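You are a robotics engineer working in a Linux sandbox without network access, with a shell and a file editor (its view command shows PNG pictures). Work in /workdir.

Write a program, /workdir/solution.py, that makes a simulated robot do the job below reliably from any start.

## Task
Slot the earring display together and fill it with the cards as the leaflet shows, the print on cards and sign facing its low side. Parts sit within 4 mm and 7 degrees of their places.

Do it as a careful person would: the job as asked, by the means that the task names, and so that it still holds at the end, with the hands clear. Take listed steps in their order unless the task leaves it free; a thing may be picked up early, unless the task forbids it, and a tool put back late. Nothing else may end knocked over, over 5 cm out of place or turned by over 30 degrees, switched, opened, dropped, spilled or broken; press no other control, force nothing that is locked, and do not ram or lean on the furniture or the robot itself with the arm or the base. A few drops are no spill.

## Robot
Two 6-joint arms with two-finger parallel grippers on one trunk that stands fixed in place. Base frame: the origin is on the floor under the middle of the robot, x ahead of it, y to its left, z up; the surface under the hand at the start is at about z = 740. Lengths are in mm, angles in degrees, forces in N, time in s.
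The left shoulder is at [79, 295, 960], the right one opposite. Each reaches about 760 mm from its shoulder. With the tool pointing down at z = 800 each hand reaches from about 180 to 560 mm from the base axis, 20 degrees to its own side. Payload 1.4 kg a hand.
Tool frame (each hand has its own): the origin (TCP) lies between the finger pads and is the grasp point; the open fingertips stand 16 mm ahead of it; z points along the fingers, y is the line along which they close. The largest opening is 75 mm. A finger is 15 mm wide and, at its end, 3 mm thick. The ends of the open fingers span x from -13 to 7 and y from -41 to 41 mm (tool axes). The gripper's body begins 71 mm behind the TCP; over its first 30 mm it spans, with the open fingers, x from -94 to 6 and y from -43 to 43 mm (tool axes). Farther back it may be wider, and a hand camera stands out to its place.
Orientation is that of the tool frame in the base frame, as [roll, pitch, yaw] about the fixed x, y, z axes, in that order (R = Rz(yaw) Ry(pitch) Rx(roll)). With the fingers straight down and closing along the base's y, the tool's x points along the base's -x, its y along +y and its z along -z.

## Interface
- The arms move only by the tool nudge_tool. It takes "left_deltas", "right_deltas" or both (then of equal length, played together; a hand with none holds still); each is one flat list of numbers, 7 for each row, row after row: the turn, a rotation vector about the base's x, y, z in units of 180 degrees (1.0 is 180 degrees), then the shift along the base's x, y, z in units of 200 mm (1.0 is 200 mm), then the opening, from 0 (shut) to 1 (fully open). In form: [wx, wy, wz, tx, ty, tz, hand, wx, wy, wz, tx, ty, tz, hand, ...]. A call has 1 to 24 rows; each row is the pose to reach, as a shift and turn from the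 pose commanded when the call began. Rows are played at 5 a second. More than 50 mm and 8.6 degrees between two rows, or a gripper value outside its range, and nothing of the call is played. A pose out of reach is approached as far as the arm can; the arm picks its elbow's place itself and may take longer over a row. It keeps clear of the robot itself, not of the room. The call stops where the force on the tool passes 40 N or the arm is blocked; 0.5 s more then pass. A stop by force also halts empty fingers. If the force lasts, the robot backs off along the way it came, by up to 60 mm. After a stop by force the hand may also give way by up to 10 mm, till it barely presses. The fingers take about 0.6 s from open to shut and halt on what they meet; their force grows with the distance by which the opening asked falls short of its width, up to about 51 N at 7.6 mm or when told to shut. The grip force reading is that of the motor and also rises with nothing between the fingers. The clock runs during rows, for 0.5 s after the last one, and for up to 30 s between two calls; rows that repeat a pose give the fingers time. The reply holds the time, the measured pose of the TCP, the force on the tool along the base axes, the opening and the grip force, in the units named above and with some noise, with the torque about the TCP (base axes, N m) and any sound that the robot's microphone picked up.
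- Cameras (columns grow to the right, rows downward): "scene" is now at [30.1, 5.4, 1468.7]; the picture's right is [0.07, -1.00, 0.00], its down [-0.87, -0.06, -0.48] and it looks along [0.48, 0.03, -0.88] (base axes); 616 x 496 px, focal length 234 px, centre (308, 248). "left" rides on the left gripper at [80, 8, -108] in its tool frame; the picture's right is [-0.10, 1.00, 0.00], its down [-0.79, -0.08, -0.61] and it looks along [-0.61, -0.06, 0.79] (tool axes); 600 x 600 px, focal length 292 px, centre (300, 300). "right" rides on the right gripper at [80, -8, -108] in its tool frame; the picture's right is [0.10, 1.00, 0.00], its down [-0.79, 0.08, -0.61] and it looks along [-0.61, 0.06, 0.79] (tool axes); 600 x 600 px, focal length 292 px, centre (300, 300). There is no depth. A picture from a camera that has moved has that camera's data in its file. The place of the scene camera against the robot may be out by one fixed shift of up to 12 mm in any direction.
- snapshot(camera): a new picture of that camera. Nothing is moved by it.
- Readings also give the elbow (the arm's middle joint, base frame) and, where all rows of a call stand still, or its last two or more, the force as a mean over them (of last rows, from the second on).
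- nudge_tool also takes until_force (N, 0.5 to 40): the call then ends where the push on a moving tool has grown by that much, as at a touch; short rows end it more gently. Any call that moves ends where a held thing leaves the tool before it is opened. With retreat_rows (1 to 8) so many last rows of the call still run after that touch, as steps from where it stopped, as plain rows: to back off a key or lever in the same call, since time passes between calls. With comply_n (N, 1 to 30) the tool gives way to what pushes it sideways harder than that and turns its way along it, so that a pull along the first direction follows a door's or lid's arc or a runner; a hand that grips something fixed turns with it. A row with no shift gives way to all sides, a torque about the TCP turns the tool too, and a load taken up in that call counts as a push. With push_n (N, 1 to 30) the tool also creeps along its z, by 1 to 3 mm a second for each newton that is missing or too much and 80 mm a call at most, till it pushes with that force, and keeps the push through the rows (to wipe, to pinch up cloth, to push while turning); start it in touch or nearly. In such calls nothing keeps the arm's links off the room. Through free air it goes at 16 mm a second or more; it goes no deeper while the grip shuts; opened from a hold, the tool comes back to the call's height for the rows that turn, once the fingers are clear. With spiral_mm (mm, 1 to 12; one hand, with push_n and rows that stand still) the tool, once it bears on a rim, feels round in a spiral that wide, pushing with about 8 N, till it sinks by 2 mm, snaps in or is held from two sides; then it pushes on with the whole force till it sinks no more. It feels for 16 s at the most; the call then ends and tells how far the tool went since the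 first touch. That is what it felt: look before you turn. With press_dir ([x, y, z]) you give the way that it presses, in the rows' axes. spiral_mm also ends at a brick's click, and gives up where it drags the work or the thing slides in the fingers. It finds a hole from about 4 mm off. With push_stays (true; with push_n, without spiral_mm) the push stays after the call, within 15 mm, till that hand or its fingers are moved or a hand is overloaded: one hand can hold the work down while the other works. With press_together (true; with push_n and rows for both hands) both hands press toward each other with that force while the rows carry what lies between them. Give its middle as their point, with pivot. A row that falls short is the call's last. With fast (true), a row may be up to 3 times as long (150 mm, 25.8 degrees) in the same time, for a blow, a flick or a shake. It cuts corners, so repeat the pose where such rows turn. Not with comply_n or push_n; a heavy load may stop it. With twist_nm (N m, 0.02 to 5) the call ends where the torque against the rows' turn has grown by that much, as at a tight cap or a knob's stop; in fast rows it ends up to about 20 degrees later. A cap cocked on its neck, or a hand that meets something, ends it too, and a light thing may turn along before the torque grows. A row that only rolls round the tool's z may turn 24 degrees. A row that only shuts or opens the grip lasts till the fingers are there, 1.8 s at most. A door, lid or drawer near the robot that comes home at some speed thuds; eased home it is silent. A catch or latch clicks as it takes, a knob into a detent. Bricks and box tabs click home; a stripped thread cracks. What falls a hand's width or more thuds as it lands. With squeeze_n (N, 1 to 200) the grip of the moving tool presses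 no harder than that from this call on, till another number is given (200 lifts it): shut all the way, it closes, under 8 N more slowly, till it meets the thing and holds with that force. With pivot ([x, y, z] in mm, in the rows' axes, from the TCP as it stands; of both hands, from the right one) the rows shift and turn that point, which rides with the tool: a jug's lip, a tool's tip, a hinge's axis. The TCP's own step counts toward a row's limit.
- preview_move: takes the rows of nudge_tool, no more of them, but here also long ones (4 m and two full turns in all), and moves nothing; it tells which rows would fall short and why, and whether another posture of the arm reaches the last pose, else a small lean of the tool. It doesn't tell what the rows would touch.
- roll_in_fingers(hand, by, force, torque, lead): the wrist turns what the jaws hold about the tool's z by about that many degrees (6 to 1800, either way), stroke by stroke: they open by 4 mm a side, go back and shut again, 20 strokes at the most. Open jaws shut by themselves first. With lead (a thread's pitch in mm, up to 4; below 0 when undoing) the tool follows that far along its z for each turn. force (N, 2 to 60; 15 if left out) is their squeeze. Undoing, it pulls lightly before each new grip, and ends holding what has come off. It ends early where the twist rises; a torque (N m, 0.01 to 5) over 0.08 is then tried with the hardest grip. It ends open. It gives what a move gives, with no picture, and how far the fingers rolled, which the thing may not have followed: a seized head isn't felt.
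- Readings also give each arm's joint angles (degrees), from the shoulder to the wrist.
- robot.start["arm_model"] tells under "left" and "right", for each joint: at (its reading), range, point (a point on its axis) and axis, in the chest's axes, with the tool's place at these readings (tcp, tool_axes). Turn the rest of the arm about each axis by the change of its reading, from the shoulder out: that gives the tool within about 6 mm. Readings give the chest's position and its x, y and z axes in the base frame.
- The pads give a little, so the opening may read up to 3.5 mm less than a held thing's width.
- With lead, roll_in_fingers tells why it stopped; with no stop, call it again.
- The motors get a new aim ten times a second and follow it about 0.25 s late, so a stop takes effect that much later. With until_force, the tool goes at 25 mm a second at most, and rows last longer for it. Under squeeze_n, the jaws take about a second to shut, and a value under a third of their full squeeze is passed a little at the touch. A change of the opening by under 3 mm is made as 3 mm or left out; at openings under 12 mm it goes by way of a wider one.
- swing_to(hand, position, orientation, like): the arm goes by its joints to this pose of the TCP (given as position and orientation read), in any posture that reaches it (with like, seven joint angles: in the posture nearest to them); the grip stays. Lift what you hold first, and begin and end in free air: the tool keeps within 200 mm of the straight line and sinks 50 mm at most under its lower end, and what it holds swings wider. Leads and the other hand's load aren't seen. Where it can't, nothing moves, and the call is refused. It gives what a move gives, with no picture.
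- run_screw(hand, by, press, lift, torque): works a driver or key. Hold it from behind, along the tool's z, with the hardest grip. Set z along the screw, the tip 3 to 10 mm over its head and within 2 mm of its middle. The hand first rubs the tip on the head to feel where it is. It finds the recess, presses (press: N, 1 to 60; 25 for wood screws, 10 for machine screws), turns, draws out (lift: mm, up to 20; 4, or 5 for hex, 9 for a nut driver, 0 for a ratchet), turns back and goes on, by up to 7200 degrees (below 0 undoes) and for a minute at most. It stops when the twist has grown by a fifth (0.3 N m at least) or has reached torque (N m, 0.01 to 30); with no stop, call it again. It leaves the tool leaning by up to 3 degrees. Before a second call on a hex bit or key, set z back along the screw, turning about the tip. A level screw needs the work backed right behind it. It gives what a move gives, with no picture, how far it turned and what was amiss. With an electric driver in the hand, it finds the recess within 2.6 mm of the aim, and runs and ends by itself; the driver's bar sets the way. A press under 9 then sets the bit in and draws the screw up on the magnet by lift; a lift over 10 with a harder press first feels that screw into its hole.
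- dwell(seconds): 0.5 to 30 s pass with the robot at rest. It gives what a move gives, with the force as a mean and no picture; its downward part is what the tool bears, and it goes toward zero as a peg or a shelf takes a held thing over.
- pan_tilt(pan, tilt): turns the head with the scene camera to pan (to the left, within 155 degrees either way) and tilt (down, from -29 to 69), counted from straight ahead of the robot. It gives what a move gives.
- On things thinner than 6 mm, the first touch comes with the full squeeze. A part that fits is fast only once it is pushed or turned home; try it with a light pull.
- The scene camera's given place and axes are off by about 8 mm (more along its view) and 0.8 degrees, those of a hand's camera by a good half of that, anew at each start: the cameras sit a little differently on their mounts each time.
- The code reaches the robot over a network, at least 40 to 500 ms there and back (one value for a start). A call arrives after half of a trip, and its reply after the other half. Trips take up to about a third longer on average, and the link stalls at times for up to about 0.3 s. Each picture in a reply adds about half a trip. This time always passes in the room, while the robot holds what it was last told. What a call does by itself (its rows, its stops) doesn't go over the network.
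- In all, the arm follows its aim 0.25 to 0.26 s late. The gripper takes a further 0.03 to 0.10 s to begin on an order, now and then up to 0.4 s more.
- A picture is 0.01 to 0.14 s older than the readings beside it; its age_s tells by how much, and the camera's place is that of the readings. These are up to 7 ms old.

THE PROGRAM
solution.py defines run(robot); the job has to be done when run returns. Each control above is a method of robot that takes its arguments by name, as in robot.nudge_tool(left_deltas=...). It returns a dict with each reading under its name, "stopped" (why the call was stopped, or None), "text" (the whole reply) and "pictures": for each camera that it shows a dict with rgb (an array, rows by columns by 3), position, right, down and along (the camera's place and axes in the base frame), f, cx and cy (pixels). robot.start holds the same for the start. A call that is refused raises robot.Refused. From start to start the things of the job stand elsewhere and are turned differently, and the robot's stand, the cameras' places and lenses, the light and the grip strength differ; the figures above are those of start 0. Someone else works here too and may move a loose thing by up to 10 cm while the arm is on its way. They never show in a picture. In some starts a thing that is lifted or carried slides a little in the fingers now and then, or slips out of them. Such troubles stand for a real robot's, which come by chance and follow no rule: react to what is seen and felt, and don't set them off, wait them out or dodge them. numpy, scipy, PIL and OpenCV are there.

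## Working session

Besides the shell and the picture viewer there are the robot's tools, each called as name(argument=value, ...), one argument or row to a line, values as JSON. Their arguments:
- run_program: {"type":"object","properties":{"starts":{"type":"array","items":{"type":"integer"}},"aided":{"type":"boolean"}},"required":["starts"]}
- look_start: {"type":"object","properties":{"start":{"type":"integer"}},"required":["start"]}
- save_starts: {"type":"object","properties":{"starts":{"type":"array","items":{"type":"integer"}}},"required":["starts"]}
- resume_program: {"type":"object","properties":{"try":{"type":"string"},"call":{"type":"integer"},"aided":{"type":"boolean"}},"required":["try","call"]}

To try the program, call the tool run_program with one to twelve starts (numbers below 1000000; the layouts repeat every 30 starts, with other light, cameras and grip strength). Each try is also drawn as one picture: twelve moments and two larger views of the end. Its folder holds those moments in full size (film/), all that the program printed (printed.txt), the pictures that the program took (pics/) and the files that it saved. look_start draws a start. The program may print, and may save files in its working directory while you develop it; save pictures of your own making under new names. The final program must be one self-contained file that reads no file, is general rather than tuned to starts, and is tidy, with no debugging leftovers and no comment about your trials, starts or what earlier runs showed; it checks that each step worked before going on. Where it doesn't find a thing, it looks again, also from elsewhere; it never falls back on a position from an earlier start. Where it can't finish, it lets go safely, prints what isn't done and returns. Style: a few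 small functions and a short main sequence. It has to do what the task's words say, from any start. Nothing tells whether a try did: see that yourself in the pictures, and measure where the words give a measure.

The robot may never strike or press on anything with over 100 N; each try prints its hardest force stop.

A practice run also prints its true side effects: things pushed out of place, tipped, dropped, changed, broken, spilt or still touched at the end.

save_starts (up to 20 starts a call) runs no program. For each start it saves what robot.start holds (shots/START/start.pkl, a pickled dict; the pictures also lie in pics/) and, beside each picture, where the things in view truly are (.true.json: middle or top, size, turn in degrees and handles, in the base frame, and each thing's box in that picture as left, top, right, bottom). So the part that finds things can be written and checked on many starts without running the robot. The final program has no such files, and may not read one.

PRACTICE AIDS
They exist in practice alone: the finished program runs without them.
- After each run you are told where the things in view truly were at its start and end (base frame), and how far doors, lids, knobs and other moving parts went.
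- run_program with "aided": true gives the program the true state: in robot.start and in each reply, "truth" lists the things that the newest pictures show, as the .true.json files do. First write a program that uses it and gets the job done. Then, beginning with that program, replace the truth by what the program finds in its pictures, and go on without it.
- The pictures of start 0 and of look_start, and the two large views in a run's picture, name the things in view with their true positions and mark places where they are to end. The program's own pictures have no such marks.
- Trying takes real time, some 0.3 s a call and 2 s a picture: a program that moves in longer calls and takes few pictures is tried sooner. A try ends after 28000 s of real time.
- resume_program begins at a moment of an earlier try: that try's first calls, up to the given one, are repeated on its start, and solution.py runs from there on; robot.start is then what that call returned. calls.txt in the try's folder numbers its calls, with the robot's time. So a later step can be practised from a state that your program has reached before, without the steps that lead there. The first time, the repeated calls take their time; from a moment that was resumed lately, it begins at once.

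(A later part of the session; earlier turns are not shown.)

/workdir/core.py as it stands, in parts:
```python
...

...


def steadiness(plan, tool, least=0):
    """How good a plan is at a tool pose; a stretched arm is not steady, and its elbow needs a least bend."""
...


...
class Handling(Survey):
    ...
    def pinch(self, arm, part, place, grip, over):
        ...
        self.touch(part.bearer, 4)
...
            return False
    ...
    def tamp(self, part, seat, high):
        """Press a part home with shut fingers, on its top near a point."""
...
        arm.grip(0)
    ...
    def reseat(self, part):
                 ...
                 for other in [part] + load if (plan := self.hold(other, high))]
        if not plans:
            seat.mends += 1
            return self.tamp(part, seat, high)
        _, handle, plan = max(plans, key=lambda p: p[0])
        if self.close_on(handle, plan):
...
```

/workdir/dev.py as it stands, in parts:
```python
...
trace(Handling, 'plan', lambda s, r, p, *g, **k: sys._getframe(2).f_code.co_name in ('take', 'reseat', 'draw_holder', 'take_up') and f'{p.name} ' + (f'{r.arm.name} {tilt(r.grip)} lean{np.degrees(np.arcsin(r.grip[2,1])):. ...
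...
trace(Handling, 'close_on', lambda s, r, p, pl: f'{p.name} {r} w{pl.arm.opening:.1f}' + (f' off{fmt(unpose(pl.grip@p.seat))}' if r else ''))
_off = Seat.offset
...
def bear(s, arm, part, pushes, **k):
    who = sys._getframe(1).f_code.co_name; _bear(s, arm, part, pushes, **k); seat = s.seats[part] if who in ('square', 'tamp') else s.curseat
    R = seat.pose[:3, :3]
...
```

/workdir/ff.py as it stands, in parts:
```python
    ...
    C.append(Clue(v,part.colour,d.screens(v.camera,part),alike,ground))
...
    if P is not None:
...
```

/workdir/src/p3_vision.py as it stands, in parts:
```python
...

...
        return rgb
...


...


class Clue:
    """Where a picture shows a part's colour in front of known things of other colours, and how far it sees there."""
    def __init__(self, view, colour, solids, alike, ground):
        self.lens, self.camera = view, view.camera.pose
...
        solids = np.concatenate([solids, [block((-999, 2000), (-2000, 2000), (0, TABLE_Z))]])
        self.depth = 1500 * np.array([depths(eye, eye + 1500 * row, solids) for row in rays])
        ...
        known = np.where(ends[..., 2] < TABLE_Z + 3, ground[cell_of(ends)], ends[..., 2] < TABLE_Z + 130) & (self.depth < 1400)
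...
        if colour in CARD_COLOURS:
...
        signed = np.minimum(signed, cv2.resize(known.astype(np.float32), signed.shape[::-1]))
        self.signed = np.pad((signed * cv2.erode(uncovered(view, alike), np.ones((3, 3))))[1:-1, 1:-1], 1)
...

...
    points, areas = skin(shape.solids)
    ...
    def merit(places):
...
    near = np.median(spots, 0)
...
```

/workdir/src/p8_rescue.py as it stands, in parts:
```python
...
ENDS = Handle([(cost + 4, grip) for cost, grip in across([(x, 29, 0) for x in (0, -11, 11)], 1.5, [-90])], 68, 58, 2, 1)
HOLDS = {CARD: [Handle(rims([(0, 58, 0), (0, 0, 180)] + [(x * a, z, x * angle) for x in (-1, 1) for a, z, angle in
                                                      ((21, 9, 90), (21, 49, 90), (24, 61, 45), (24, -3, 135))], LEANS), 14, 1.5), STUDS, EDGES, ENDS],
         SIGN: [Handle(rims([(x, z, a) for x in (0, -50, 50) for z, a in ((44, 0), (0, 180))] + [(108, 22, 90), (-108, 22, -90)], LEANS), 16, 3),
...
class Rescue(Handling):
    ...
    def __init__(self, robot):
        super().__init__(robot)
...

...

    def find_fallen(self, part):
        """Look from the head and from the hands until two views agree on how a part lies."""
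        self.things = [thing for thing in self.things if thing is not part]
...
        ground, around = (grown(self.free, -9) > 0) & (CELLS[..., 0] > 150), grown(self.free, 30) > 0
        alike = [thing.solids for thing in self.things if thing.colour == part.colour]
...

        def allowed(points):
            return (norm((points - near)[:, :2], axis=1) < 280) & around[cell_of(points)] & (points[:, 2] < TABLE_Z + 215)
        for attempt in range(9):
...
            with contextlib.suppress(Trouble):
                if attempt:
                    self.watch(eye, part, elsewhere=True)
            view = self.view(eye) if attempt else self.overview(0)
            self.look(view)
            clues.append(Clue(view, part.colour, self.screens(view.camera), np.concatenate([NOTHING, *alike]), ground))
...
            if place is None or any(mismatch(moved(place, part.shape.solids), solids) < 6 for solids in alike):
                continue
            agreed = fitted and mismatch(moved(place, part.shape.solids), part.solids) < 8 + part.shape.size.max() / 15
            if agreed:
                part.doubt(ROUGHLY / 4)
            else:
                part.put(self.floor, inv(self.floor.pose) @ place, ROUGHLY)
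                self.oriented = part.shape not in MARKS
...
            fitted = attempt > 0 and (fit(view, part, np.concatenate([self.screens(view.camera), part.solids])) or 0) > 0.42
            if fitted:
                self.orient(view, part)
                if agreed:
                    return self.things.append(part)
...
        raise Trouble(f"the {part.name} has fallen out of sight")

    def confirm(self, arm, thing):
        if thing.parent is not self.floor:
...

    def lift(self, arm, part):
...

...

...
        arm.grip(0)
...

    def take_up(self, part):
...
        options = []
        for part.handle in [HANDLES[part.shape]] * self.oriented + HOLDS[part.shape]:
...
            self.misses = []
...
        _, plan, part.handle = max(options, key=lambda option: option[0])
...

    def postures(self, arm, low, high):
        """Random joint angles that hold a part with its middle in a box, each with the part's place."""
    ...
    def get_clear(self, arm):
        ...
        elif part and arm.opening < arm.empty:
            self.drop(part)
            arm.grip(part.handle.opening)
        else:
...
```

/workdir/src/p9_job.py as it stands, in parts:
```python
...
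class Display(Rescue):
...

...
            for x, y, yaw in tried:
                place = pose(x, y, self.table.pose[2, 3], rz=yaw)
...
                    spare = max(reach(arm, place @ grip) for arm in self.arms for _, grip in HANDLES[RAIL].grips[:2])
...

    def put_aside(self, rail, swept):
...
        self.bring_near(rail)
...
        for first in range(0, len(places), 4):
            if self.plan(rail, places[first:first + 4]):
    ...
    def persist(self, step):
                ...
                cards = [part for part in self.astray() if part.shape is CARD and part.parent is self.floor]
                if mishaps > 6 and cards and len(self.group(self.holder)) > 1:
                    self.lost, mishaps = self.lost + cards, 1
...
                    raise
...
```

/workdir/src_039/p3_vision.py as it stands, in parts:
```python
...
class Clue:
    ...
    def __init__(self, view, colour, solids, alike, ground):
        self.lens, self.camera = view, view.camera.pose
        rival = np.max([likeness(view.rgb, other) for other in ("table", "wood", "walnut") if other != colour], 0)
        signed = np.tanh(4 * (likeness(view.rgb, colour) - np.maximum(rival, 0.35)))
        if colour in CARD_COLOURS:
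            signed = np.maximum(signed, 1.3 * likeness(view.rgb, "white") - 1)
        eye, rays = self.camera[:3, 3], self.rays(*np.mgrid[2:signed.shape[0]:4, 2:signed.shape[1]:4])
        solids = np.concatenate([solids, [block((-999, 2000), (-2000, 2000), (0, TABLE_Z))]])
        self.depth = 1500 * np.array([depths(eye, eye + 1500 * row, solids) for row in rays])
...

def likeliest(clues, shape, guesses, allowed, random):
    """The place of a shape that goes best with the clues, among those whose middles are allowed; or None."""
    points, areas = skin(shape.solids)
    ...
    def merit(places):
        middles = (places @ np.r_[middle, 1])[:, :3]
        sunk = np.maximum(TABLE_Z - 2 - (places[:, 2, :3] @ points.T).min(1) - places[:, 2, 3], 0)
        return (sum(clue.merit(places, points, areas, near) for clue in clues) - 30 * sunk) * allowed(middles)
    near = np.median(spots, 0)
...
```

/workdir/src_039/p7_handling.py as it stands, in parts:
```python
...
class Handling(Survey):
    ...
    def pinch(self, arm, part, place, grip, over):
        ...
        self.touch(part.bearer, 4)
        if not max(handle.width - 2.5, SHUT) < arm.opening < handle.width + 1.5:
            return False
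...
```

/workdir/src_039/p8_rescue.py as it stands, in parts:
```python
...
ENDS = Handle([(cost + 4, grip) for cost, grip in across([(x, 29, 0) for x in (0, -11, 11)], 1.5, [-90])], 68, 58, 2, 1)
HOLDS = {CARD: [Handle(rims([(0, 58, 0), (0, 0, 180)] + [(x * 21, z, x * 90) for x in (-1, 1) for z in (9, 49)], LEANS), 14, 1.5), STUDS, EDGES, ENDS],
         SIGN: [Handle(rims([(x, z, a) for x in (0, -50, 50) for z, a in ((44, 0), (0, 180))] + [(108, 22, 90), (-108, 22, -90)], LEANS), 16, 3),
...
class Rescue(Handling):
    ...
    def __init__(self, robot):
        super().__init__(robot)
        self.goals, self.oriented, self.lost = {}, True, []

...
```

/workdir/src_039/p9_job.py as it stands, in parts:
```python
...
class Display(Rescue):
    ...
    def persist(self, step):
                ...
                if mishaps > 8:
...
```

```bash
cd /workdir && python3 - <<'E'
from sub import sub
sub(7,'''        tops = moved(part.pose, part.shape.top)
        arm, (tool,), (way, _) = self.fingertip(part, sorted(tops[:, None], key=lambda top: norm((top - high)[0, :2]))[:25])''',
'''        arm, (tool,), (way, _) = self.fingertip(part, [[top] for top in sorted(upside(part), key=lambda top: norm((top - high)[:2]))[:25]])''')
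sub(7,'''def steadiness(plan, tool, least=0):''','''def upside(part):
    """Points all over what faces up of a part."""
    points, areas = skin(part.shape.solids)
    return moved(part.pose, points[unit(areas) @ part.pose[2, :3] > 0.55])


def steadiness(plan, tool, least=0):''')
sub(7,'''        seat.mends += not plans
        if not plans:
            return self.tamp(part, seat, high)
''','''        if not plans:
            seat.mends += 1
            return self.tamp(part, seat, high)
''')
sub(7,'''< arm.opening < handle.width + 1.5:''','''< arm.opening < handle.width * 1.04 + 0.5:''')

# ---- rescue
s=open('src/p8_rescue.py').read()
a=s.index('    def find_fallen(self, part):'); b=s.index('    def confirm(self, arm, thing):')
s=s[:a]+'''    def find_fallen(self, part):
        """Look from the head and from the hands until two views agree on how a part lies."""
        self.things = [thing for thing in self.things if thing is not part]
        near, clues, fitted, tops = middle(part), [], False, skyline(self.solids()[1:])
        guesses = [raised(part.pose, -drop) for drop in range(0, 160, 4)] + [raised(self.taken.get(part, part.pose), rise) for rise in (0, 3, 6, 10)]
        ground, around = (grown(self.free, -9) > 0) & (CELLS[..., 0] > 150), grown(self.free, 30) > 0
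        alike = [thing.solids for thing in self.things if thing.colour == part.colour]
        below = raised(part.pose, tops[cell_of(near)] - part.solids[..., 2].min())

        def allowed(points):
            return (norm((points - near)[:, :2], axis=1) < 280) & around[cell_of(points)] & (points[:, 2] < TABLE_Z + 215)
        for attempt in range(9):
            if attempt % 3 == 1 and not fitted:
                part.put(self.floor, inv(self.floor.pose) @ below, ROUGHLY)
            eye = sorted(self.arms, key=lambda arm: norm(arm.shoulder[:3, 3] - middle(part)))[attempt % 4 == 3]
            with contextlib.suppress(Trouble):
                if attempt:
                    self.watch(eye, part, elsewhere=True)
            view = self.view(eye) if attempt else self.overview(0)
            self.look(view)
            clues.append(Clue(view, part.colour, self.screens(view.camera), np.concatenate([NOTHING, *alike]), ground))
            place = likeliest(clues, part.shape, guesses + [part.pose], allowed, tops, self.random)
            if place is None or any(mismatch(moved(place, part.shape.solids), solids) < 6 for solids in alike):
                continue
            agreed = fitted and mismatch(moved(place, part.shape.solids), part.solids) < 8 + part.shape.size.max() / 15
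            if agreed:
                part.doubt(ROUGHLY / 4)
            else:
                part.put(self.floor, inv(self.floor.pose) @ place, ROUGHLY)
                self.oriented = part.shape not in MARKS
            guesses.append(place)
            fitted = attempt > 0 and (fit(view, part, np.concatenate([self.screens(view.camera), part.solids])) or 0) > 0.42
            if fitted:
                self.orient(view, part)
                if agreed:
                    return self.things.append(part)
        part.put(self.floor, inv(self.floor.pose) @ below, ROUGHLY)
        raise Trouble(f"the {part.name} has fallen out of sight")

'''+s[b:]
a=s.index('    def take_up(self, part):'); b=s.index('    def postures(self')
s=s[:a]+'''    def lift(self, arm, part):
        self.taken[part] = part.pose
        super().lift(arm, part)

    def drags(self, part):
        """Strokes that would drag a fallen part past the other things to more room and nearer to a hand, the best first."""
        others, solids, tops, shifts = self.solids(part), part.solids + (0, 0, 2), upside(part), []
        least = min(gap(solids, others), 3) - 1
        for turn, far in self.random.uniform((0, 20), (2 * np.pi, 130), (300, 2)):
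            shift = far * np.array([np.cos(turn), np.sin(turn), 0])
            end = solids + shift
            if self.free[cell_of(end)].all() and end[..., 0].min() > self.edge + 25:
                if all(gap(solids + shift * share, others) > least for share in np.linspace(0, 1, 12)):
                    stretch = min(norm((middle(part) + shift - arm.shoulder[:3, 3])[:2]) for arm in self.arms)
                    shifts.append((gap(end - (0, 0, 20), others) / 2 - abs(stretch - 340) / 4, shift))
        for _, shift in sorted(shifts, key=lambda s: -s[0])[:40]:
            top = max(self.random.choice(tops, 3), key=lambda top: (top - middle(part)) @ shift / 3 - norm(np.cross(top - middle(part), shift)))
            yield np.linspace(top, top + shift, 8)

    def stir(self, part):
        """Drag a fallen part elsewhere by a fingertip."""
        arm, tools, ways = self.fingertip(part, self.drags(part))
        arm.grip(0)
        self.travel(arm, ways[0][-1], ways[0])
        arm.follow(ways[0][::-1], pace=12)
        arm.follow([arm.joints(raised(tool, -7)) for tool in tools[:1] + tools], pace=6)
        part.put(self.floor, inv(self.floor.pose) @ tools[-1] @ inv(tools[0]) @ part.pose, ROUGHLY)
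        arm.follow(ways[1], pace=12)

    def take_up(self, part):
        """Lift a fallen part by the best hold that it offers; if that fails, move it."""
        options = []
        for part.handle in [HANDLES[part.shape]] * self.oriented + HOLDS[part.shape]:
            direct = part.handle is HANDLES[part.shape] and self.plan(part, self.goals.get(part, []))
            if plan := direct or self.hold(part, middle(part)):
                options.append((plan.merit + 8 * bool(direct) - 3 * sum(handle is part.handle for handle, _ in self.misses), plan, part.handle))
        if not options or len(self.misses) > 2:
            self.misses = []
            self.stir(part)
            raise Trouble(f"the {part.name} has fallen where it cannot be gripped")
        _, plan, part.handle = max(options, key=lambda option: option[0])
        if not self.close_on(part, plan):
            raise Trouble(f"the {part.name} could not be picked up")
        self.lift(plan.arm, part)

'''+s[b:]
open('src/p8_rescue.py','w').write(s)
sub(8,'''        self.goals, self.oriented, self.lost = {}, True, []''','''        self.goals, self.taken, self.oriented, self.lost = {}, {}, True, []''')
sub(8,'''rims([(0, 58, 0), (0, 0, 180)] + [(x * 21, z, x * 90) for x in (-1, 1) for z in (9, 49)], LEANS)''',
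'''rims([(0, 58, 0), (0, 0, 180)] + [(x * a, z, x * angle) for x in (-1, 1) for a, z, angle in
                                                      ((21, 9, 90), (21, 49, 90), (24, 61, 45), (24, -3, 135))], LEANS)''')
sub(7,'''            self.drop(part)
        raise Trouble(f"the {part.name} could not be taken")''','''            self.misses = []
            self.drop(part)
        raise Trouble(f"the {part.name} could not be taken")''')

# ---- finder
sub(3,'''        rival = np.max([likeness(view.rgb, other) for other in ("table", "wood", "walnut") if other != colour], 0)
        signed = np.tanh(4 * (likeness(view.rgb, colour) - np.maximum(rival, 0.35)))
        if colour in CARD_COLOURS:
            signed = np.maximum(signed, 1.3 * likeness(view.rgb, "white") - 1)
        eye, rays = self.camera[:3, 3], self.rays(*np.mgrid[2:signed.shape[0]:4, 2:signed.shape[1]:4])
''','''        eye, rays = self.camera[:3, 3], self.rays(*np.mgrid[2:view.rgb.shape[0]:4, 2:view.rgb.shape[1]:4])
''')
sub(3,'''        signed = np.minimum(signed, cv2.resize(known''','''        rgb = balanced(view.rgb, view.rgb[2::4, 2::4][known & (ends[..., 2] < TABLE_Z + 3)])
        rival = np.max([likeness(rgb, other) for other in ("table", "wood", "walnut") if other != colour], 0)
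        signed = np.tanh(4 * (likeness(rgb, colour) - np.maximum(rival, 0.35)))
        if colour in CARD_COLOURS:
            signed = np.maximum(signed, 1.3 * likeness(rgb, "white") - 1)
        signed = np.minimum(signed, cv2.resize(known''')
sub(3,'''class Clue:''','''def balanced(rgb, table):
    """A picture without its colour cast, judged by pixels that show the table."""
    if len(table) < 200:
        return rgb
    logs = np.log(table + 6)
    cast = np.median(logs - logs[:, 1:2], 0) - (COLOURS["table"][0], 0, COLOURS["table"][1])
    return (rgb + 6) * np.exp(-np.clip(cast, -0.2, 0.2), dtype=np.float32) - 6


def skyline(solids):
    """How high the table and these solids on it reach in each cell."""
    tops = np.full(CELLS.shape[:2], TABLE_Z, np.float32)
    for corners in sorted(solids, key=lambda corners: corners[:, 2].max()):
        cv2.fillConvexPoly(tops, cv2.convexHull(np.c_[cell_of(corners)[::-1]].astype(np.int32)), corners[:, 2].max())
    return grown(tops, 7)


class Clue:''')
sub(3,'''def likeliest(clues, shape, guesses, allowed, random):
    """The place of a shape that goes best with the clues, among those whose middles are allowed; or None."""''','''def likeliest(clues, shape, guesses, allowed, tops, random):
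    """The place of a shape that goes best with the clues and rests on something, among those whose middles are allowed; or None."""''')
sub(3,'''        middles = (places @ np.r_[middle, 1])[:, :3]
        sunk = np.maximum(TABLE_Z - 2 - (places[:, 2, :3] @ points.T).min(1) - places[:, 2, 3], 0)
        return (sum(clue.merit(places, points, areas, near) for clue in clues) - 30 * sunk) * allowed(middles)''','''        placed = points @ places[:, :3, :3].transpose(0, 2, 1) + places[:, None, :3, 3]
        sunk = np.maximum(TABLE_Z - 2 - placed[..., 2].min(1), 0)
        aloft = np.maximum((placed[..., 2] - tops[cell_of(placed)]).min(1) - 10, 0)
        shown = sum(clue.merit(places, points, areas, near) for clue in clues)
        return (shown - (sunk + aloft) * norm(areas, axis=1).sum() / 150) * allowed(placed.mean(1))''')

# ---- job
s=open('src/p9_job.py').read()
a=s.index('    def take_up(self, part):'); b=s.index('        for first in range(0, len(places), 4):')
s=s[:a]+'''    def lay_bys(self, rail, swept):
        """Places where a rail is easy to take and out of the way of the base, the best first."""
        others, places = self.solids(rail), []
        tried = self.random.uniform((230, -560, -180), (600, 560, 180), (8000, 3))
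        for _ in range(2):
            for x, y, yaw in tried:
                place = pose(x, y, self.table.pose[2, 3], rz=yaw)
                solids = moved(place, RAIL.solids)
                if self.free[cell_of(footprint(place, RAIL, 13))].all() and (room := min(gap(solids, others, 36) + 9, gap(solids, swept, 45))) > 0:
                    spare = max(reach(arm, place @ grip) for arm in self.arms for _, grip in HANDLES[RAIL].grips[:2])
                    places.append((room / 10 + min(room - 35, 0) / 2 + spare - norm((place - rail.pose)[:3, 3]) / 150, room, place))
            places.sort(key=lambda p: -p[0])
            tried = [unpose(place)[[0, 1, 5]] + self.random.normal(0, (10, 10, 4)) for _, _, place in places[:60] * 30]
        return [place for _, room, place in places if room > 22]

    def put_aside(self, rail, swept):
        """Lay a rail out of the way of the base."""
        self.bring_near(rail)
        places = self.lay_bys(rail, swept)
'''+s[b:]
open('src/p9_job.py','w').write(s)
sub(9,'if mishaps > 5 and cards','if mishaps > 6 and cards')
sub(9,'if mishaps > 8:','if mishaps > 11:')
sub('dev.py','''trace(Handling, 'close_on',''','''trace(Handling, 'hold', lambda s, r, p, near: f'{p.name} o{p.handle.opening} ' + (f'{r.arm.name} {tilt(r.grip)} lean{np.degrees(np.arcsin(r.grip[2,1])):.0f} m{r.merit:.1f}' if r else 'None'))
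trace(Handling, 'fingertip', lambda s, r, p, st: f'{p.name} {r[0].name} {fmt(moved(r[1][0], np.array([0,0,16.])))} -> {fmt(moved(r[1][-1], np.array([0,0,16.])))} z{r[1][0][2,2]:.2f}')
trace(Handling, 'close_on',''')
sub('dev.py','''seat = s.seats[part] if who == 'square' else s.curseat''','''seat = s.seats[part] if who in ('square', 'tamp') else s.curseat''')
sub('ff.py',"around[cell_of(p)],np.random","around[cell_of(p)],skyline(d.solids(part)[1:]),np.random")
E
./mk.sh STOP=99; cat rl.sh; python3 ff.py 039_start76 'astray()[0]' 160 164 167 171; cp v/a.png v/b.png; ls runs/039_start63 | grep 'look1[01]' | sed -n '20,40p' | tr '\n' ' '; ls runs/039_start80 | grep 'look0[12]' | sed -n '14,40p' | tr '\n' ' '
```

```text
#!/bin/bash
# rl.sh RUN : rescue digest
grep -h "FUSE\|TROUBLE\|RECOVER\|find_fallen\|hand_over\|transfer\| pinch \|^STEP\|GIVE UP\|TEXT.*out of\|^  RESEAT" /workdir/runs/*$1/log.txt | grep -v "log(" | sed 's/ cpu[0-9 ]*$//; s/ real [0-9]*//; s/; the commanded.*//; s/arm was stopped//; s/ None$//' | cut -c1-${2:-140} | awk '/RECOVER/{printf "R%s ", $2; next} /^STEP/{printf "[%s] ", $2; next} /RESEAT/{printf "rs "; next} {print}'
160 scene mid[550.0 -286.1 818.4] x[9.9 0.0 1.4] y[0.2 9.9 -1.4] z[-1.4 1.4 9.8] 0.6062740169986963 mid[550.2 -286.0 816.2] x[9.9 0.6 1.5] y[-0.5 10.0 -0.7] z[-1.5 0.7 9.9]
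164 right mid[551.9 -288.7 817.7] x[0.2 -2.6 -9.6] y[1.0 9.6 -2.6] z[9.9 -0.9 0.5] None mid[551.9 -288.7 817.7] x[0.2 -2.6 -9.6] y[1.0 9.6 -2.6] z[9.9 -0.9 0.5]
167 right mid[558.6 -288.7 805.4] x[-0.3 -3.7 -9.3] y[1.7 9.2 -3.7] z[9.9 -1.7 0.4] None mid[558.6 -288.7 805.4] x[-0.3 -3.7 -9.3] y[1.7 9.2 -3.7] z[9.9 -1.7 0.4]
look1071.z look1078.z look1081.z look1095.z look1097.z look1101.z look1104.z look1108.z look1112.z look1116.z look1118.z look1121.z look1124.z look1134.z look1136.z look1140.z look1143.z look1147.z look1150.z look1154.z look1158.z look0162.z look0164.z look0169.z look0172.z look0188.z look0190.z look0194.z look0198.z look0203.z look0207.z look0210.z look0213.z look0216.z look0219.z look0230.z look0232.z look0235.z look0238.z look0242.z look0245.z look0248.z look0251.z look0254.z look0257.z look0268.z look0270.z look0274.z 
```

```bash
cd /workdir && ls && wc -l src/*.py && cat mk.sh && cat build.py && cat ff.py
```

```text
a1.py
a2.py
a3.py
a4.py
a5.py
anch.py
build.py
chk.py
ck02.z
ck03.z
ck04.z
ck05.z
ck06.z
ck07.z
ck09.z
ck10.z
core.py
crop.py
dbg.py
dc.py
dev.py
devcore.py
dg.py
dh.py
dj.py
dm.py
dm2.py
dn.py
do.py
do2.py
do3.py
dq.py
dr.py
dt.py
dw.py
e1.py
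e2.py
e3.py
e4.py
e5.py
e6.py
e7.py
e8.py
e9.py
ed.py
exp1.py
f1.py
f2.py
fake.py
falls.py
feas.py
feas2.py
ff.py
fin.py
fk.py
hm.py
hv.py
kin.py
lib0.py
lk.py
log.txt
lv.py
m1.py
m2.py
marks1.pkl
marks2.pkl
mk.sh
mk_t.py
mont.py
nat.py
opt.py
pics
rk.py
rl.sh
runs
s1.py
s1.txt
s2.txt
sd.py
shots
sl.py
sm.py
solution.py
sr.py
src
src_022
src_023
src_026
src_029
src_034
src_035
src_037
src_039
start0
sub.py
t1.py
t13.py
t2.py
t3.py
t4.py
t5.py
tr.py
v
vis0.py
which.py
x.py
zz.py
   222 src/p1_geometry.py
   215 src/p2_belief.py
   359 src/p3_vision.py
   140 src/p4_arm.py
   219 src/p5_bench.py
   123 src/p6_survey.py
   470 src/p7_handling.py
   329 src/p8_rescue.py
   399 src/p9_job.py
  2476 total
#!/bin/bash
# mk.sh "STOP=1" ...
cd /workdir; printf '%s\n' "$@" > opt.py; python3 build.py dev.py opt.py; cat core.py dev.py > devcore.py; python3 -c "import solution"
import glob,sys
core=''.join(open(f).read() for f in sorted(glob.glob('/workdir/src/p*.py')))
open('/workdir/core.py','w').write(core)
if len(sys.argv)>1:
    open('/workdir/solution.py','w').write(core if sys.argv[1]=='final' else core+''.join(open('/workdir/'+f).read() for f in sys.argv[1:]))
# ff.py RUN partexpr n n n : offline finder
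from lk import *
import time
run,pe=sys.argv[1:3];C=[];ims=[]
free=loads(open(glob.glob(f'runs/*{run}/ck01.z')[0],'rb').read())[0].free;ground=(grown(free, -9) > 0) & (CELLS[..., 0] > 150);around=grown(free,30)>0
for n in sys.argv[3:]:
    d,v,who=load(run,n);devcore._look(d,v);part=eval('d.'+pe)
    if not C: near=middle(part)
    alike=np.concatenate([NOTHING]+[t.solids for t in d.things if t.colour==part.colour and t is not part])
    C.append(Clue(v,part.colour,d.screens(v.camera,part),alike,ground))
    P=likeliest(C,part.shape,[pose()],lambda p:(norm((p-near)[:,:2],axis=1)<280)&(p[:,2]<955)&around[cell_of(p)],skyline(d.solids(part)[1:]),np.random.default_rng(0))
    if P is not None:
        part.put(d.floor,inv(d.floor.pose)@P,ROUGHLY);d.things.append(part);print(n,who,lie(part),fit(v,part,d.screens(v.camera)),lie(part))
    ims+=[overlay(d,v,.6),cv2.resize(np.repeat((C[-1].signed*127+128).astype(np.uint8)[...,None],3,2),None,fx=.6,fy=.6)]
cv2.imwrite('v/a.png',mont(ims,4))
```

```bash
cd /workdir && cat src/p7_handling.py
```

```text
# ---------------------------------------------------------------- taking and setting in parts

def grips(spots, tilts, frames=(np.eye(4),)):
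    """Tool poses on a board's faces, tilted in its plane, each with how unhandy it is."""
    return [(cost + abs(tilt) / 20 + abs(frame[2, 1]) * 5, frame @ pose(x, 0, z, rz=flip) @ pose(ry=180 - tilt * np.cos(flip * RAD)))
            for frame in frames for x, z, cost in spots for tilt in tilts for flip in (0, 180)]


# how a part is held: the grips; the fingers' gap, open and shut; their force; how far they bear down on what it lies on
Handle = namedtuple("Handle", "grips opening width force sink", defaults=(200, 0))
HANDLES = {
    SIDE: Handle(grips([(22, 88, 0), (25, 95, 0.5), (15, 82, 0.5), (32, 86, 0.5)], (25, 32, 39, 46, 53))
                 + grips([(62, 168, 9), (-8, 58, 9), (-52, 31, 9)], (0, -20, 20, -40, 40)), 20, 6),
    RAIL: Handle(grips([(x, z, abs(x) / 25 + z - 20) for x in (0, -30, 30, -60, 60) for z in (20, 23)],
                       (0, -15, 15, -28, 28, -40, 40))
                 + grips([(x, 13, 7 + abs(x) / 25) for x in (0, -50, 50)], (0, -25, 25),
                         [pose(z=7.5 + abs(lean) / 6, rx=lean) for lean in (-27, -20, -12, 12, 20, 27)]), 32, 18),
    CARD: Handle(grips([(0, 59, 0)], (0, -10, 10, -20, 20, -30, 30, -38, 38)), 16, 1.5),
    SIGN: Handle(grips([(x, 42, abs(x) / 25) for x in (0, -25, 25, -50, 50)], (0, -12, 12, -24, 24, -36, 36, -48, 48)), 16, 3),
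    BASE: Handle(grips([(x, 29, abs(x) / 40) for x in (0, -40, 40)], (0, -20, 20, -35, 35),
                       [pose(112, rz=90), pose(-112, rz=-90)]), 22, 12.5)}
Plan = namedtuple("Plan", "arm grip cost spare goal merit", defaults=(None, 0))
# how a part goes in: how deep, with what force; and along and across its slot, the play and the height of the rim
Joint = namedtuple("Joint", "depth force play rims")
JOINTS = {SIDE: Joint(14.5, 11, (0.9, 0.8), (14.5, 14.5)), RAIL: Joint(10.5, 7, (1.5, 0.8), (4, 7)),
          CARD: Joint(10, 5, (0.9, 0.9), (10, 10)), SIGN: Joint(14, 5, (12, 0.8), (14, 14))}
# where to try a part next that has not gone in, along and across its slot
NUDGES = [(0, 0), (0, 0), (0, 0.8), (0, -0.8), (1.0, 0), (-1.0, 0)]
DOWN = np.array([0, 0, -1.0])


class Seat:
    """Where a part of some shape belongs: on one thing or across two."""

    def __init__(self, shape, bearers, place):
        self.shape, self.bearers, self.place, self.mends = shape, bearers, place, 0
        self.depth, self.force, self.play, self.rims = map(np.array, JOINTS[shape])
        self.parent = bearers[0] if len(bearers) == 1 else bearers[0].parent
        self.anchors = list({self.parent.bearer, *bearers})
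        self.span = min(shape.size[0] / 2, 100)

    @property
    def pose(self):
        if len(self.bearers) == 1:
            return self.parent.pose @ self.place
        a, b = ((side.pose @ self.place)[:3, 3] for side in self.bearers)
        along = unit(b - a)
        across = unit(np.cross(self.parent.pose[:3, 2], along))
        middle = (a + b) / 2
        if self.shape is SIGN:
            middle = middle - along * moved(inv(self.parent.pose), middle)[0] / 2
        return np.r_[np.c_[along, across, np.cross(along, across), middle], [(0, 0, 0, 1)]]

    def goals(self):
        return [self.pose @ pose(rz=turn) for turn in ((0, 180) if self.shape is RAIL else (0,))]

    def offset(self, part):
        return unpose(inv(self.pose) @ part.pose)

    def ends(self, part):
        """The two ends of a part's foot, and how far each is off its place, in the seat's axes."""
        feet = np.array([(-self.span, 0, 0), (self.span, 0, 0)])
        ends, places = moved(part.pose, feet), moved(self.pose, feet)
        if self.shape is RAIL:
            places = np.array([(side.pose @ self.place)[:3, 3] for side in self.bearers])
        return ends, (ends - places) @ self.pose[:3, :3]

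    def height(self, part):
        """How far the higher end of a part is from being home."""
        return self.ends(part)[1][:, 2].max()

    def entered(self, part):
        """Is a part in its slot, if perhaps not quite home?"""
        return abs(self.height(part)) < (4.4 if self.shape in (RAIL, SIGN) else 2.2) and abs(self.offset(part)[1]) < 4

    def holds(self, part):
        """Does a part sit right? An end that pressing does not keep down may stand a little higher."""
        high = min(2.2 + 0.7 * self.mends, 4.4)
        return abs(self.height(part)) < high and (abs(self.offset(part)) < (2.8, 2.5, 2.8, 6, 3, 3)).all()

    def easing(self, part, play, force):
        """Light pushes that slide the ends of a part off the rims that they are caught on; none if they are not."""
        ends, offs = self.ends(part)
        caught = (offs[:, 2:] > self.rims - 2) & (abs(offs[:, :2]) > play * self.play)
        if not caught.any():
            return []
        worst = np.argmax(abs(offs[:, 0]) * caught[:, 0])
        shares = caught / np.maximum(caught.sum(0), 1)
        shares[:, 0] = caught[:, 0] & (np.arange(2) == worst)
        sideways = -force * (np.sign(offs[:, :2]) * shares) @ self.pose[:3, :2].T
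        return [(ends[caught.any(1)].mean(0), 2.5 * DOWN), *zip(ends, sideways)]


def reach(arm, tool):
    """How many degrees the joints have to spare at a tool pose and a little over it."""
    spare = arm.leeway(arm.joints(tool))
    return spare if spare < 0 else min(spare, arm.leeway(arm.joints(raised(tool, 28))), 12)


def settled(grip):
    """A grip once it has shut: leaning fingers roll a part square to themselves."""
    face = grip[abs(grip[:3, 1]).argmax(), :3]
    axis = np.array([face[2], 0, -face[0]]) * np.sign(face[1])
    return grip @ pose(0, 0, 13.5, *unit(axis) * np.arcsin(norm(axis)) / RAD) @ pose(z=-13.5)


def upside(part):
    """Points all over what faces up of a part."""
    points, areas = skin(part.shape.solids)
    return moved(part.pose, points[unit(areas) @ part.pose[2, :3] > 0.55])


def steadiness(plan, tool, least=0):
    """How good a plan is at a tool pose; a stretched arm is not steady, and its elbow needs a least bend."""
    spare, elbow = min(plan.spare, reach(plan.arm, tool)), plan.arm.joints(tool)[2]
    return spare / 2 - plan.cost - max(66 - elbow, 0) / 8 if spare >= 0.5 and elbow > least else -99


def aimed(plan, goal):
    """A plan carried on to a goal."""
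    return plan._replace(goal=goal, merit=steadiness(plan, goal @ settled(plan.grip), 39))


class Handling(Survey):
    """Takes parts from where they are to their seats."""

    def __init__(self, robot):
        super().__init__(robot)
        for part in [self.base, self.sign] + self.sides + self.rails + self.cards:
            part.handle = HANDLES[part.shape]
        self.misses = []

    def stance(self, part):
        """The pose by which a part is taken; one that stands in its place rights itself in the fingers."""
        return part.pose if part.parent is self.floor else level(part.pose)

    def takings(self, part, shift=np.eye(4)):
        """The arms and grips that reach a part, or would after a shift; those that have just missed count as unhandy."""
        if part.parent in self.arms:
            return [Plan(part.parent, inv(part.seat), 0, 12)]
        plans = [Plan(arm, grip, cost + 3 * sum(grip is miss for _, miss in self.misses), reach(arm, shift @ self.stance(part) @ grip))
                 for arm in self.arms if not arm.held for cost, grip in part.handle.grips]
        return [plan for plan in plans if plan.spare > 0.5]

    def bare_way(self, arm, part, place, tool):
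        """The way of the open hand from a part at a place out to free air, and the room on it."""
        solids = moved(place, part.shape.solids) if part is not self.base else NOTHING
        clear = self.clearance(arm, [part], solids, alone=True)
        return self.way_out(arm, clear, tool, jaws(part.handle.opening))

    def laden_way(self, arm, part, place, tool):
        """The way of the hand with a part from over a place out to free air, and the room on it."""
        hand = np.concatenate([jaws(part.handle.width), moved(inv(tool) @ place, part.shape.solids)])
        return self.way_out(arm, self.clearance(arm, [part], alone=True), tool, hand, 20)

    def roomiest(self, part, plans):
        """The best of some plans, counting the room for the hand at both ends, with and without the part; or None."""
        here, others, best = self.stance(part), self.solids(part), None
        between = np.array([block((-8, 6), (-part.handle.opening / 2, part.handle.opening / 2), (-10, 15))])
        for plan in sorted((plan for plan in plans if plan.merit > -99), key=lambda plan: -plan.merit):
            room, need, ends = 8, max(best.merit - plan.merit, 0) if best else 0, []
            if plan.goal is not None:
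                ends.append((plan.goal, plan.goal @ settled(plan.grip)))
            if part.parent not in self.arms:
                ends.append((here, here @ plan.grip))
                room *= room > need and gap(moved(here @ plan.grip, between), others) > -1.5
            for way in (self.bare_way, self.laden_way)[:1 if plan.goal is None and part in self.seats else 2]:
                for place, tool in ends:
                    if room > need:
                        room = min(room, way(plan.arm, part, place, tool)[1])
            if room > need:
                best = plan._replace(merit=plan.merit + room)
        return best

    def plan(self, part, goals, takings=None):
        """The best way of holding a part on its way to one of these poses, or None."""
        return self.roomiest(part, [aimed(plan, goal) for plan in takings or self.takings(part) for goal in goals])

    def hold(self, part, near):
        """The best way of holding a part where it is, near a point; or None."""
        tools = [(plan, self.stance(part) @ plan.grip) for plan in self.takings(part)]
        return self.roomiest(part, [plan._replace(merit=steadiness(plan, tool) - norm(tool[:2, 3] - near[:2]) / 8) for plan, tool in tools])

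    def merit(self, part, seat):
        plan = self.plan(part, seat.goals())
        return plan.merit if plan else -99

    def withdraw(self, arm, part):
        """Open the fingers and take them away from a part."""
        arm.grip(part.handle.opening)
        way = self.bare_way(arm, part, part.pose, arm.pose)[0]
        arm.follow(way[1:] if way else [arm.joints(raised(arm.pose, height)) for height in (10, 25, 40)], pace=16)
        arm.claim = NOTHING

    def pinch(self, arm, part, place, grip, over):
        """From a shift over a part's place, put the fingers round it and shut them; False if it is not between them."""
        handle, goal = part.handle, raised(place, -part.handle.sink) @ grip
        arm.hover(pose(*over) @ place, grip, (1.5, 1.0, 2.5, 1, 1, 1), up=over)
        arm.pull(goal)
        if (arm.pose - place @ grip)[:3, 3] @ unit(over) > (0 if handle.sink else 1.5):
            arm.pull(goal)
        off = unpose(inv(arm.pose) @ part.pose @ grip) * (1, 0, 1, 0, 1, 0)
        try:
            arm.grip(0, handle.force)
        except Stopped:  # the other hand may lose the part to this one
            arm.grip(0, handle.force)
        self.touch(part.bearer, 4)
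        if not max(handle.width - 2.5, SHUT) < arm.opening < handle.width * 1.04 + 0.5:
            return False
        part.put(arm, pose(*off) @ inv(settled(grip)), (1.3 + 8 * abs(grip[2, 1])) * PINCHED)
        arm.held, arm.empty, self.misses = part, max(handle.width - 4, SHUT), []
        return True

    def close_on(self, part, plan):
        """Go to a part and take hold of it; False if it is not there."""
        arm, grip, bearer = plan.arm, plan.grip, part.bearer
        self.misses.append((part.handle, grip))
        way = self.bare_way(arm, part, self.stance(part), self.stance(part) @ grip)[0]
        if way is None:
            return False
        arm.grip(part.handle.opening)
        self.travel(arm, way[-1], way)
        if not self.confirm(arm, bearer):
            return False
        way = self.bare_way(arm, part, self.stance(part), self.stance(part) @ grip)[0] or way
        if len(way) > 4:
            arm.follow(way[:2:-1], pace=16)
            if not self.confirm(arm, bearer):
                return False
        place = pose(*0.6 * ((part.pose - self.stance(part)) @ grip)[:3, 3]) @ self.stance(part)
        if not self.pinch(arm, part, place, grip, (arm.tool(way[2]) - arm.tool(way[0]))[:3, 3]):
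            self.withdraw(arm, part)
        return arm.held is part

    def lift(self, arm, part):
        rise = [arm.joints(raised(arm.pose, height)) for height in (4, 10)]
        arm.follow(rise + (self.laden_way(arm, part, part.pose, arm.pose)[0] or []), pace=12)

    def take(self, part, goals):
        """Lift a part so that it can go to one of these poses; gives the arm and that pose."""
        for _ in range(4):
            plan = self.plan(part, goals())
            if plan is None:
                raise Trouble(f"the {part.name} is out of reach")
            arm = plan.arm
            if not arm.held and self.close_on(part, plan):
                self.seats.pop(part, None)
                self.lift(arm, part)
            if arm.held:
                return arm, plan.goal
        if part.parent is not self.table:
            self.misses = []
            self.drop(part)
        raise Trouble(f"the {part.name} could not be taken")

    def carry(self, arm, part, goal):
        """Bring a held part to the free air by a pose; gives the way on from there."""
        tool = goal @ inv(part.seat)
        way = self.laden_way(arm, part, goal, tool)[0] or [arm.joints(raised(tool, rise)) for rise in (20, 26)]
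        if arm.leeway(way[1]) < -2:
            raise Trouble(f"the place of the {part.name} is out of reach")
        self.travel(arm, way[-1], way)
        arm.claim = arm.body(way[0], arm.hand)
        part.doubt(3 * PINCHED)
        return way[:0:-1]

    def release(self, arm, part, parent):
        arm.relax()
        if parent is self.table:
            part.put(parent, self.lying(part.pose), ROUGH)
        else:
            part.put(parent, inv(parent.pose) @ part.pose, 1.5 * SLOTTED[part.shape])
        arm.held = None
        self.withdraw(arm, part)

    def inspect(self, arm, part):
        """See from both hands how a part stands on the display or to it; False if either is not made out."""
        self.touch(self.base, 0.7)
        part.doubt(self.slack(part))
        found = [self.look(view) for view in [self.view(eye) for eye in (self.other(arm), arm)]]
        return all(max(shares[thing] or 0 for shares in found) > 0.33 for thing in (part, self.base))

    def behold(self, arm, part, seat, elsewhere=False):
        """Bring the other hand to where it sees a part at its seat, and inspect it."""
        eye = self.other(arm)
        for attempt in range(4):
            self.watch(eye, part, seat.anchors, elsewhere or attempt > 0)
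            if self.inspect(arm, part):
                return
            part.doubt(5 * self.slack(part))
            before = self.base.pose
            if self.locate(self.view(eye), self.base) and norm((self.base.pose - before)[:3, 3]) > 10:
                raise Trouble("the display has been moved")
        if part.shape in (CARD, SIGN) and part is not arm.held:
            self.drop(part)
        raise Trouble(f"the {part.name} cannot be made out")

    def bear(self, arm, part, pushes, sink=0.0):
        """Push on a part, ease off, and see what came of it."""
        with contextlib.suppress(Stopped):
            arm.press(*pushes, sink=sink)
        arm.press((arm.pose[:3, 3], DOWN))
        self.inspect(arm, part)

    def press_home(self, arm, part, seat, point):
        """Ease a part into its slot and press on a point of it, ever harder, until it is seen to be home."""
        eases, presses, play = [1.5, 2.7, 3.9, 3.9], [1, 1.7, 2.3, 2.3], 1
        while presses and abs(seat.ends(part)[1][:, 1]).max() < 6 and abs(seat.offset(part)[0]) < 6:
            if eases and seat.easing(part, play, 0):
                self.bear(arm, part, seat.easing(part, play, eases.pop(0)))
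            elif seat.easing(part, 1.3, 0) or (play < 1 and seat.offset(part)[2] > seat.depth - 2):
                break
            else:
                pushes = self.steadying(part, seat) + [(point, seat.force * presses.pop(0) * DOWN)]
                self.bear(arm, part, pushes, sink=max(seat.offset(part)[2], 0))
                play = 0.5
                if seat.height(part) < 1.6:
                    break

    def lean(self):
        """How far the two sides lean along the base, on average."""
        return np.mean([(inv(self.base.pose) @ side.pose)[0, 2] for side in self.sides]) / RAD

    def steadying(self, part, seat):
        """The push along a rail that keeps the sides from leaning towards its high end as that is pressed down."""
        heights = seat.ends(part)[1][:, 2]
        if part.shape is not RAIL or np.ptp(heights) < 1.5 or heights.min() > 1.5:
            return []
        high = np.sign(heights[1] - heights[0])
        force = min(250 / (part.pose - self.base.pose)[2, 3], 6.5) * np.clip(1 + high * self.lean() / 0.8, 0, 1.3)
        return [(part.pose[:3, 3], 2 * DOWN - high * force * self.base.pose[:3, 0])]

    def square(self, arm, rail):
        """Push the sides upright by the held top rail, keeping it down meanwhile."""
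        for attempt in range(5):
            lean, point = self.lean(), rail.pose[:3, 3]
            if abs(lean) < 0.5:
                return
            for side in self.sides:
                side.doubt((0, 0, 0, 1, 0, 0))
            force = min(3 + 2 * abs(lean) + 1.3 * attempt, 10)
            self.bear(arm, rail, [(point, 14 * DOWN), (point, -np.sign(lean) * force * self.base.pose[:3, 0])])

    def centre(self, arm, seat):
        """Slide the held sign along its notches to the middle."""
        for _ in range(6):
            off = seat.offset(self.sign)[0]
            if abs(off) < 1.2:
                return
            arm.pull(pose(*-off * seat.pose[:3, 0]) @ raised(arm.pose, -0.5), pace=3)
            self.inspect(arm, self.sign)

    def lift_out(self, arm, part, seat):
        arm.relax()
        arm.follow([arm.joints(raised(arm.pose, rise)) for rise in np.linspace(2, seat.depth + 14 - seat.offset(part)[2], 5)], pace=10)
        part.doubt(3 * PINCHED)

    def insert(self, arm, part, seat):
        """Lower a held part at its seat until it goes in, and press it home."""
        for attempt, nudge in enumerate(NUDGES):
            self.behold(arm, part, seat, elsewhere=attempt > 0)
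            arm.hover(raised(seat.pose, seat.depth + 6), inv(part.seat), 3)
            self.inspect(arm, part)
            aim = seat.pose @ pose(*nudge)
            arm.hover(raised(aim, seat.depth + 4.5), inv(part.seat), (0.7, 0.6, 3, 1.0, 0.6, 1.5), seat.span)
            arm.pull(raised(aim, seat.depth - 8) @ inv(part.seat), pace=3)
            self.inspect(arm, part)
            self.press_home(arm, part, seat, part.pose[:3, 3])
            if seat.entered(part):
                return
            self.lift_out(arm, part, seat)
        raise Trouble(f"the {part.name} does not go in")

    def fit_in(self, part, seat):
        """Take a part to its seat, anew if it has slid in the fingers on the way, and set it in."""
        for _ in range(3):
            arm, goal = self.take(part, seat.goals)
            if goal[:3, 0] @ seat.pose[:3, 0] < 0:
                part.turn(pose(rz=180))
            way, grip = self.carry(arm, part, seat.pose), part.seat
            if not self.inspect(arm, part):
                self.behold(arm, part, seat)
            if (abs(unpose(inv(part.seat) @ grip)) < 5).all():
                break
        arm.follow(way, pace=16)
        self.insert(arm, part, seat)
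        self.seats[part] = seat
        self.leave(arm, part)
        self.mend()

    def leave(self, arm, part):
        """Let go of a part that has been set in."""
        if part is self.rails[0]:
            self.square(arm, part)
        if part is self.sign:
            self.centre(arm, self.seats[part])
        self.release(arm, part, self.seats[part].parent)
        self.inspect(arm, part)

    def fingertip(self, part, strokes):
        """For the first stroke on a part that shut fingers can follow: the arm, its tool poses, and its way out from the first."""
        clears = {arm: self.clearance(arm, [part], alone=True) for arm in self.arms if not arm.held}
        for stroke in strokes:
            options = []
            for yaw, tilt, roll in self.random.uniform((-180, 0, -180), (180, 55, 180), (60, 3)):
                turn = pose(rz=yaw) @ pose(ry=180 - tilt) @ pose(rz=roll)
                tip = min(moved(turn, jaws(0)).reshape(-1, 3), key=lambda corner: corner[2])
                tools = [pose(*point - tip) @ turn for point in stroke]
                for arm, clear in clears.items():
                    spare = min(reach(arm, tools[0]), reach(arm, tools[-1]))
                    if spare > 3 and (room := min(min(clear(arm.joints(raised(tool, 4)), jaws(0)) for tool in tools), 6)) > 1.5:
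                        options.append((spare / 2 + room - tilt / 20, arm, tools))
            for _, arm, tools in sorted(options, key=lambda option: -option[0])[:3]:
                ways = [self.way_out(arm, clears[arm], tool, jaws(0), 8)[0] for tool in (tools[0], tools[-1])]
                if all(ways):
                    return arm, tools, ways
        raise Trouble(f"the {part.name} is out of reach")

    def tamp(self, part, seat, high):
        """Press a part home with shut fingers, on its top near a point."""
        arm, (tool,), (way, _) = self.fingertip(part, [[top] for top in sorted(upside(part), key=lambda top: norm((top - high)[:2]))[:25]])
        arm.grip(0)
        self.travel(arm, way[-1], way)
        before = part.pose
        self.behold(arm, part, seat)
        tool = part.pose @ inv(before) @ tool
        arm.follow(way[::-1], pace=12)
        arm.hover(raised(tool, 5), np.eye(4), 1.5)
        arm.pull(tool, pace=3)
        for share in (1, 1.7, 2.3):
            if seat.height(part) > 1.6:
                self.bear(arm, part, [(tool[:3, 3] + 16 * tool[:3, 2], share * seat.force * DOWN)], sink=seat.height(part))
        arm.relax()
        arm.follow(way, pace=12)

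    def reseat(self, part):
        """Press a part home again, by itself or by what stands on it; or else take it out and set it in anew."""
        seat, load = self.seats[part], [other for other in self.seats if part in self.seats[other].bearers]
        high = moved(part.pose, np.clip(-100 * seat.offset(part)[4], -seat.span, seat.span) * np.eye(3)[0])
        plans = [(plan.merit + other.shape.size[1] ** 0.5, other, plan)
                 for other in [part] + load if (plan := self.hold(other, high))]
        if not plans:
            seat.mends += 1
            return self.tamp(part, seat, high)
        _, handle, plan = max(plans, key=lambda p: p[0])
        if self.close_on(handle, plan):
            arm = plan.arm
            self.behold(arm, part, seat)
            if seat.height(part) > 1.6:
                self.press_home(arm, part, seat, arm.pose[:3, 3])
            seat.mends += 1
            if not (load or seat.holds(part) or part.shape in (RAIL, SIGN) and seat.entered(part)):
                del self.seats[part]
                self.lift_out(arm, part, seat)
                self.insert(arm, part, seat)
                self.seats[part] = seat
            self.leave(arm, handle)

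    def mend(self):
        """See to it that all parts that have been set in sit right."""
        for _ in range(6):
            faulty = [part for part, seat in self.seats.items() if not seat.holds(part)]
            if not faulty:
                return
            self.behold(self.right, faulty[0], self.seats[faulty[0]], elsewhere=True)
            if not self.seats[faulty[0]].holds(faulty[0]):
                self.reseat(faulty[0])
        raise Trouble(f"the {faulty[0].name} does not sit right")
```

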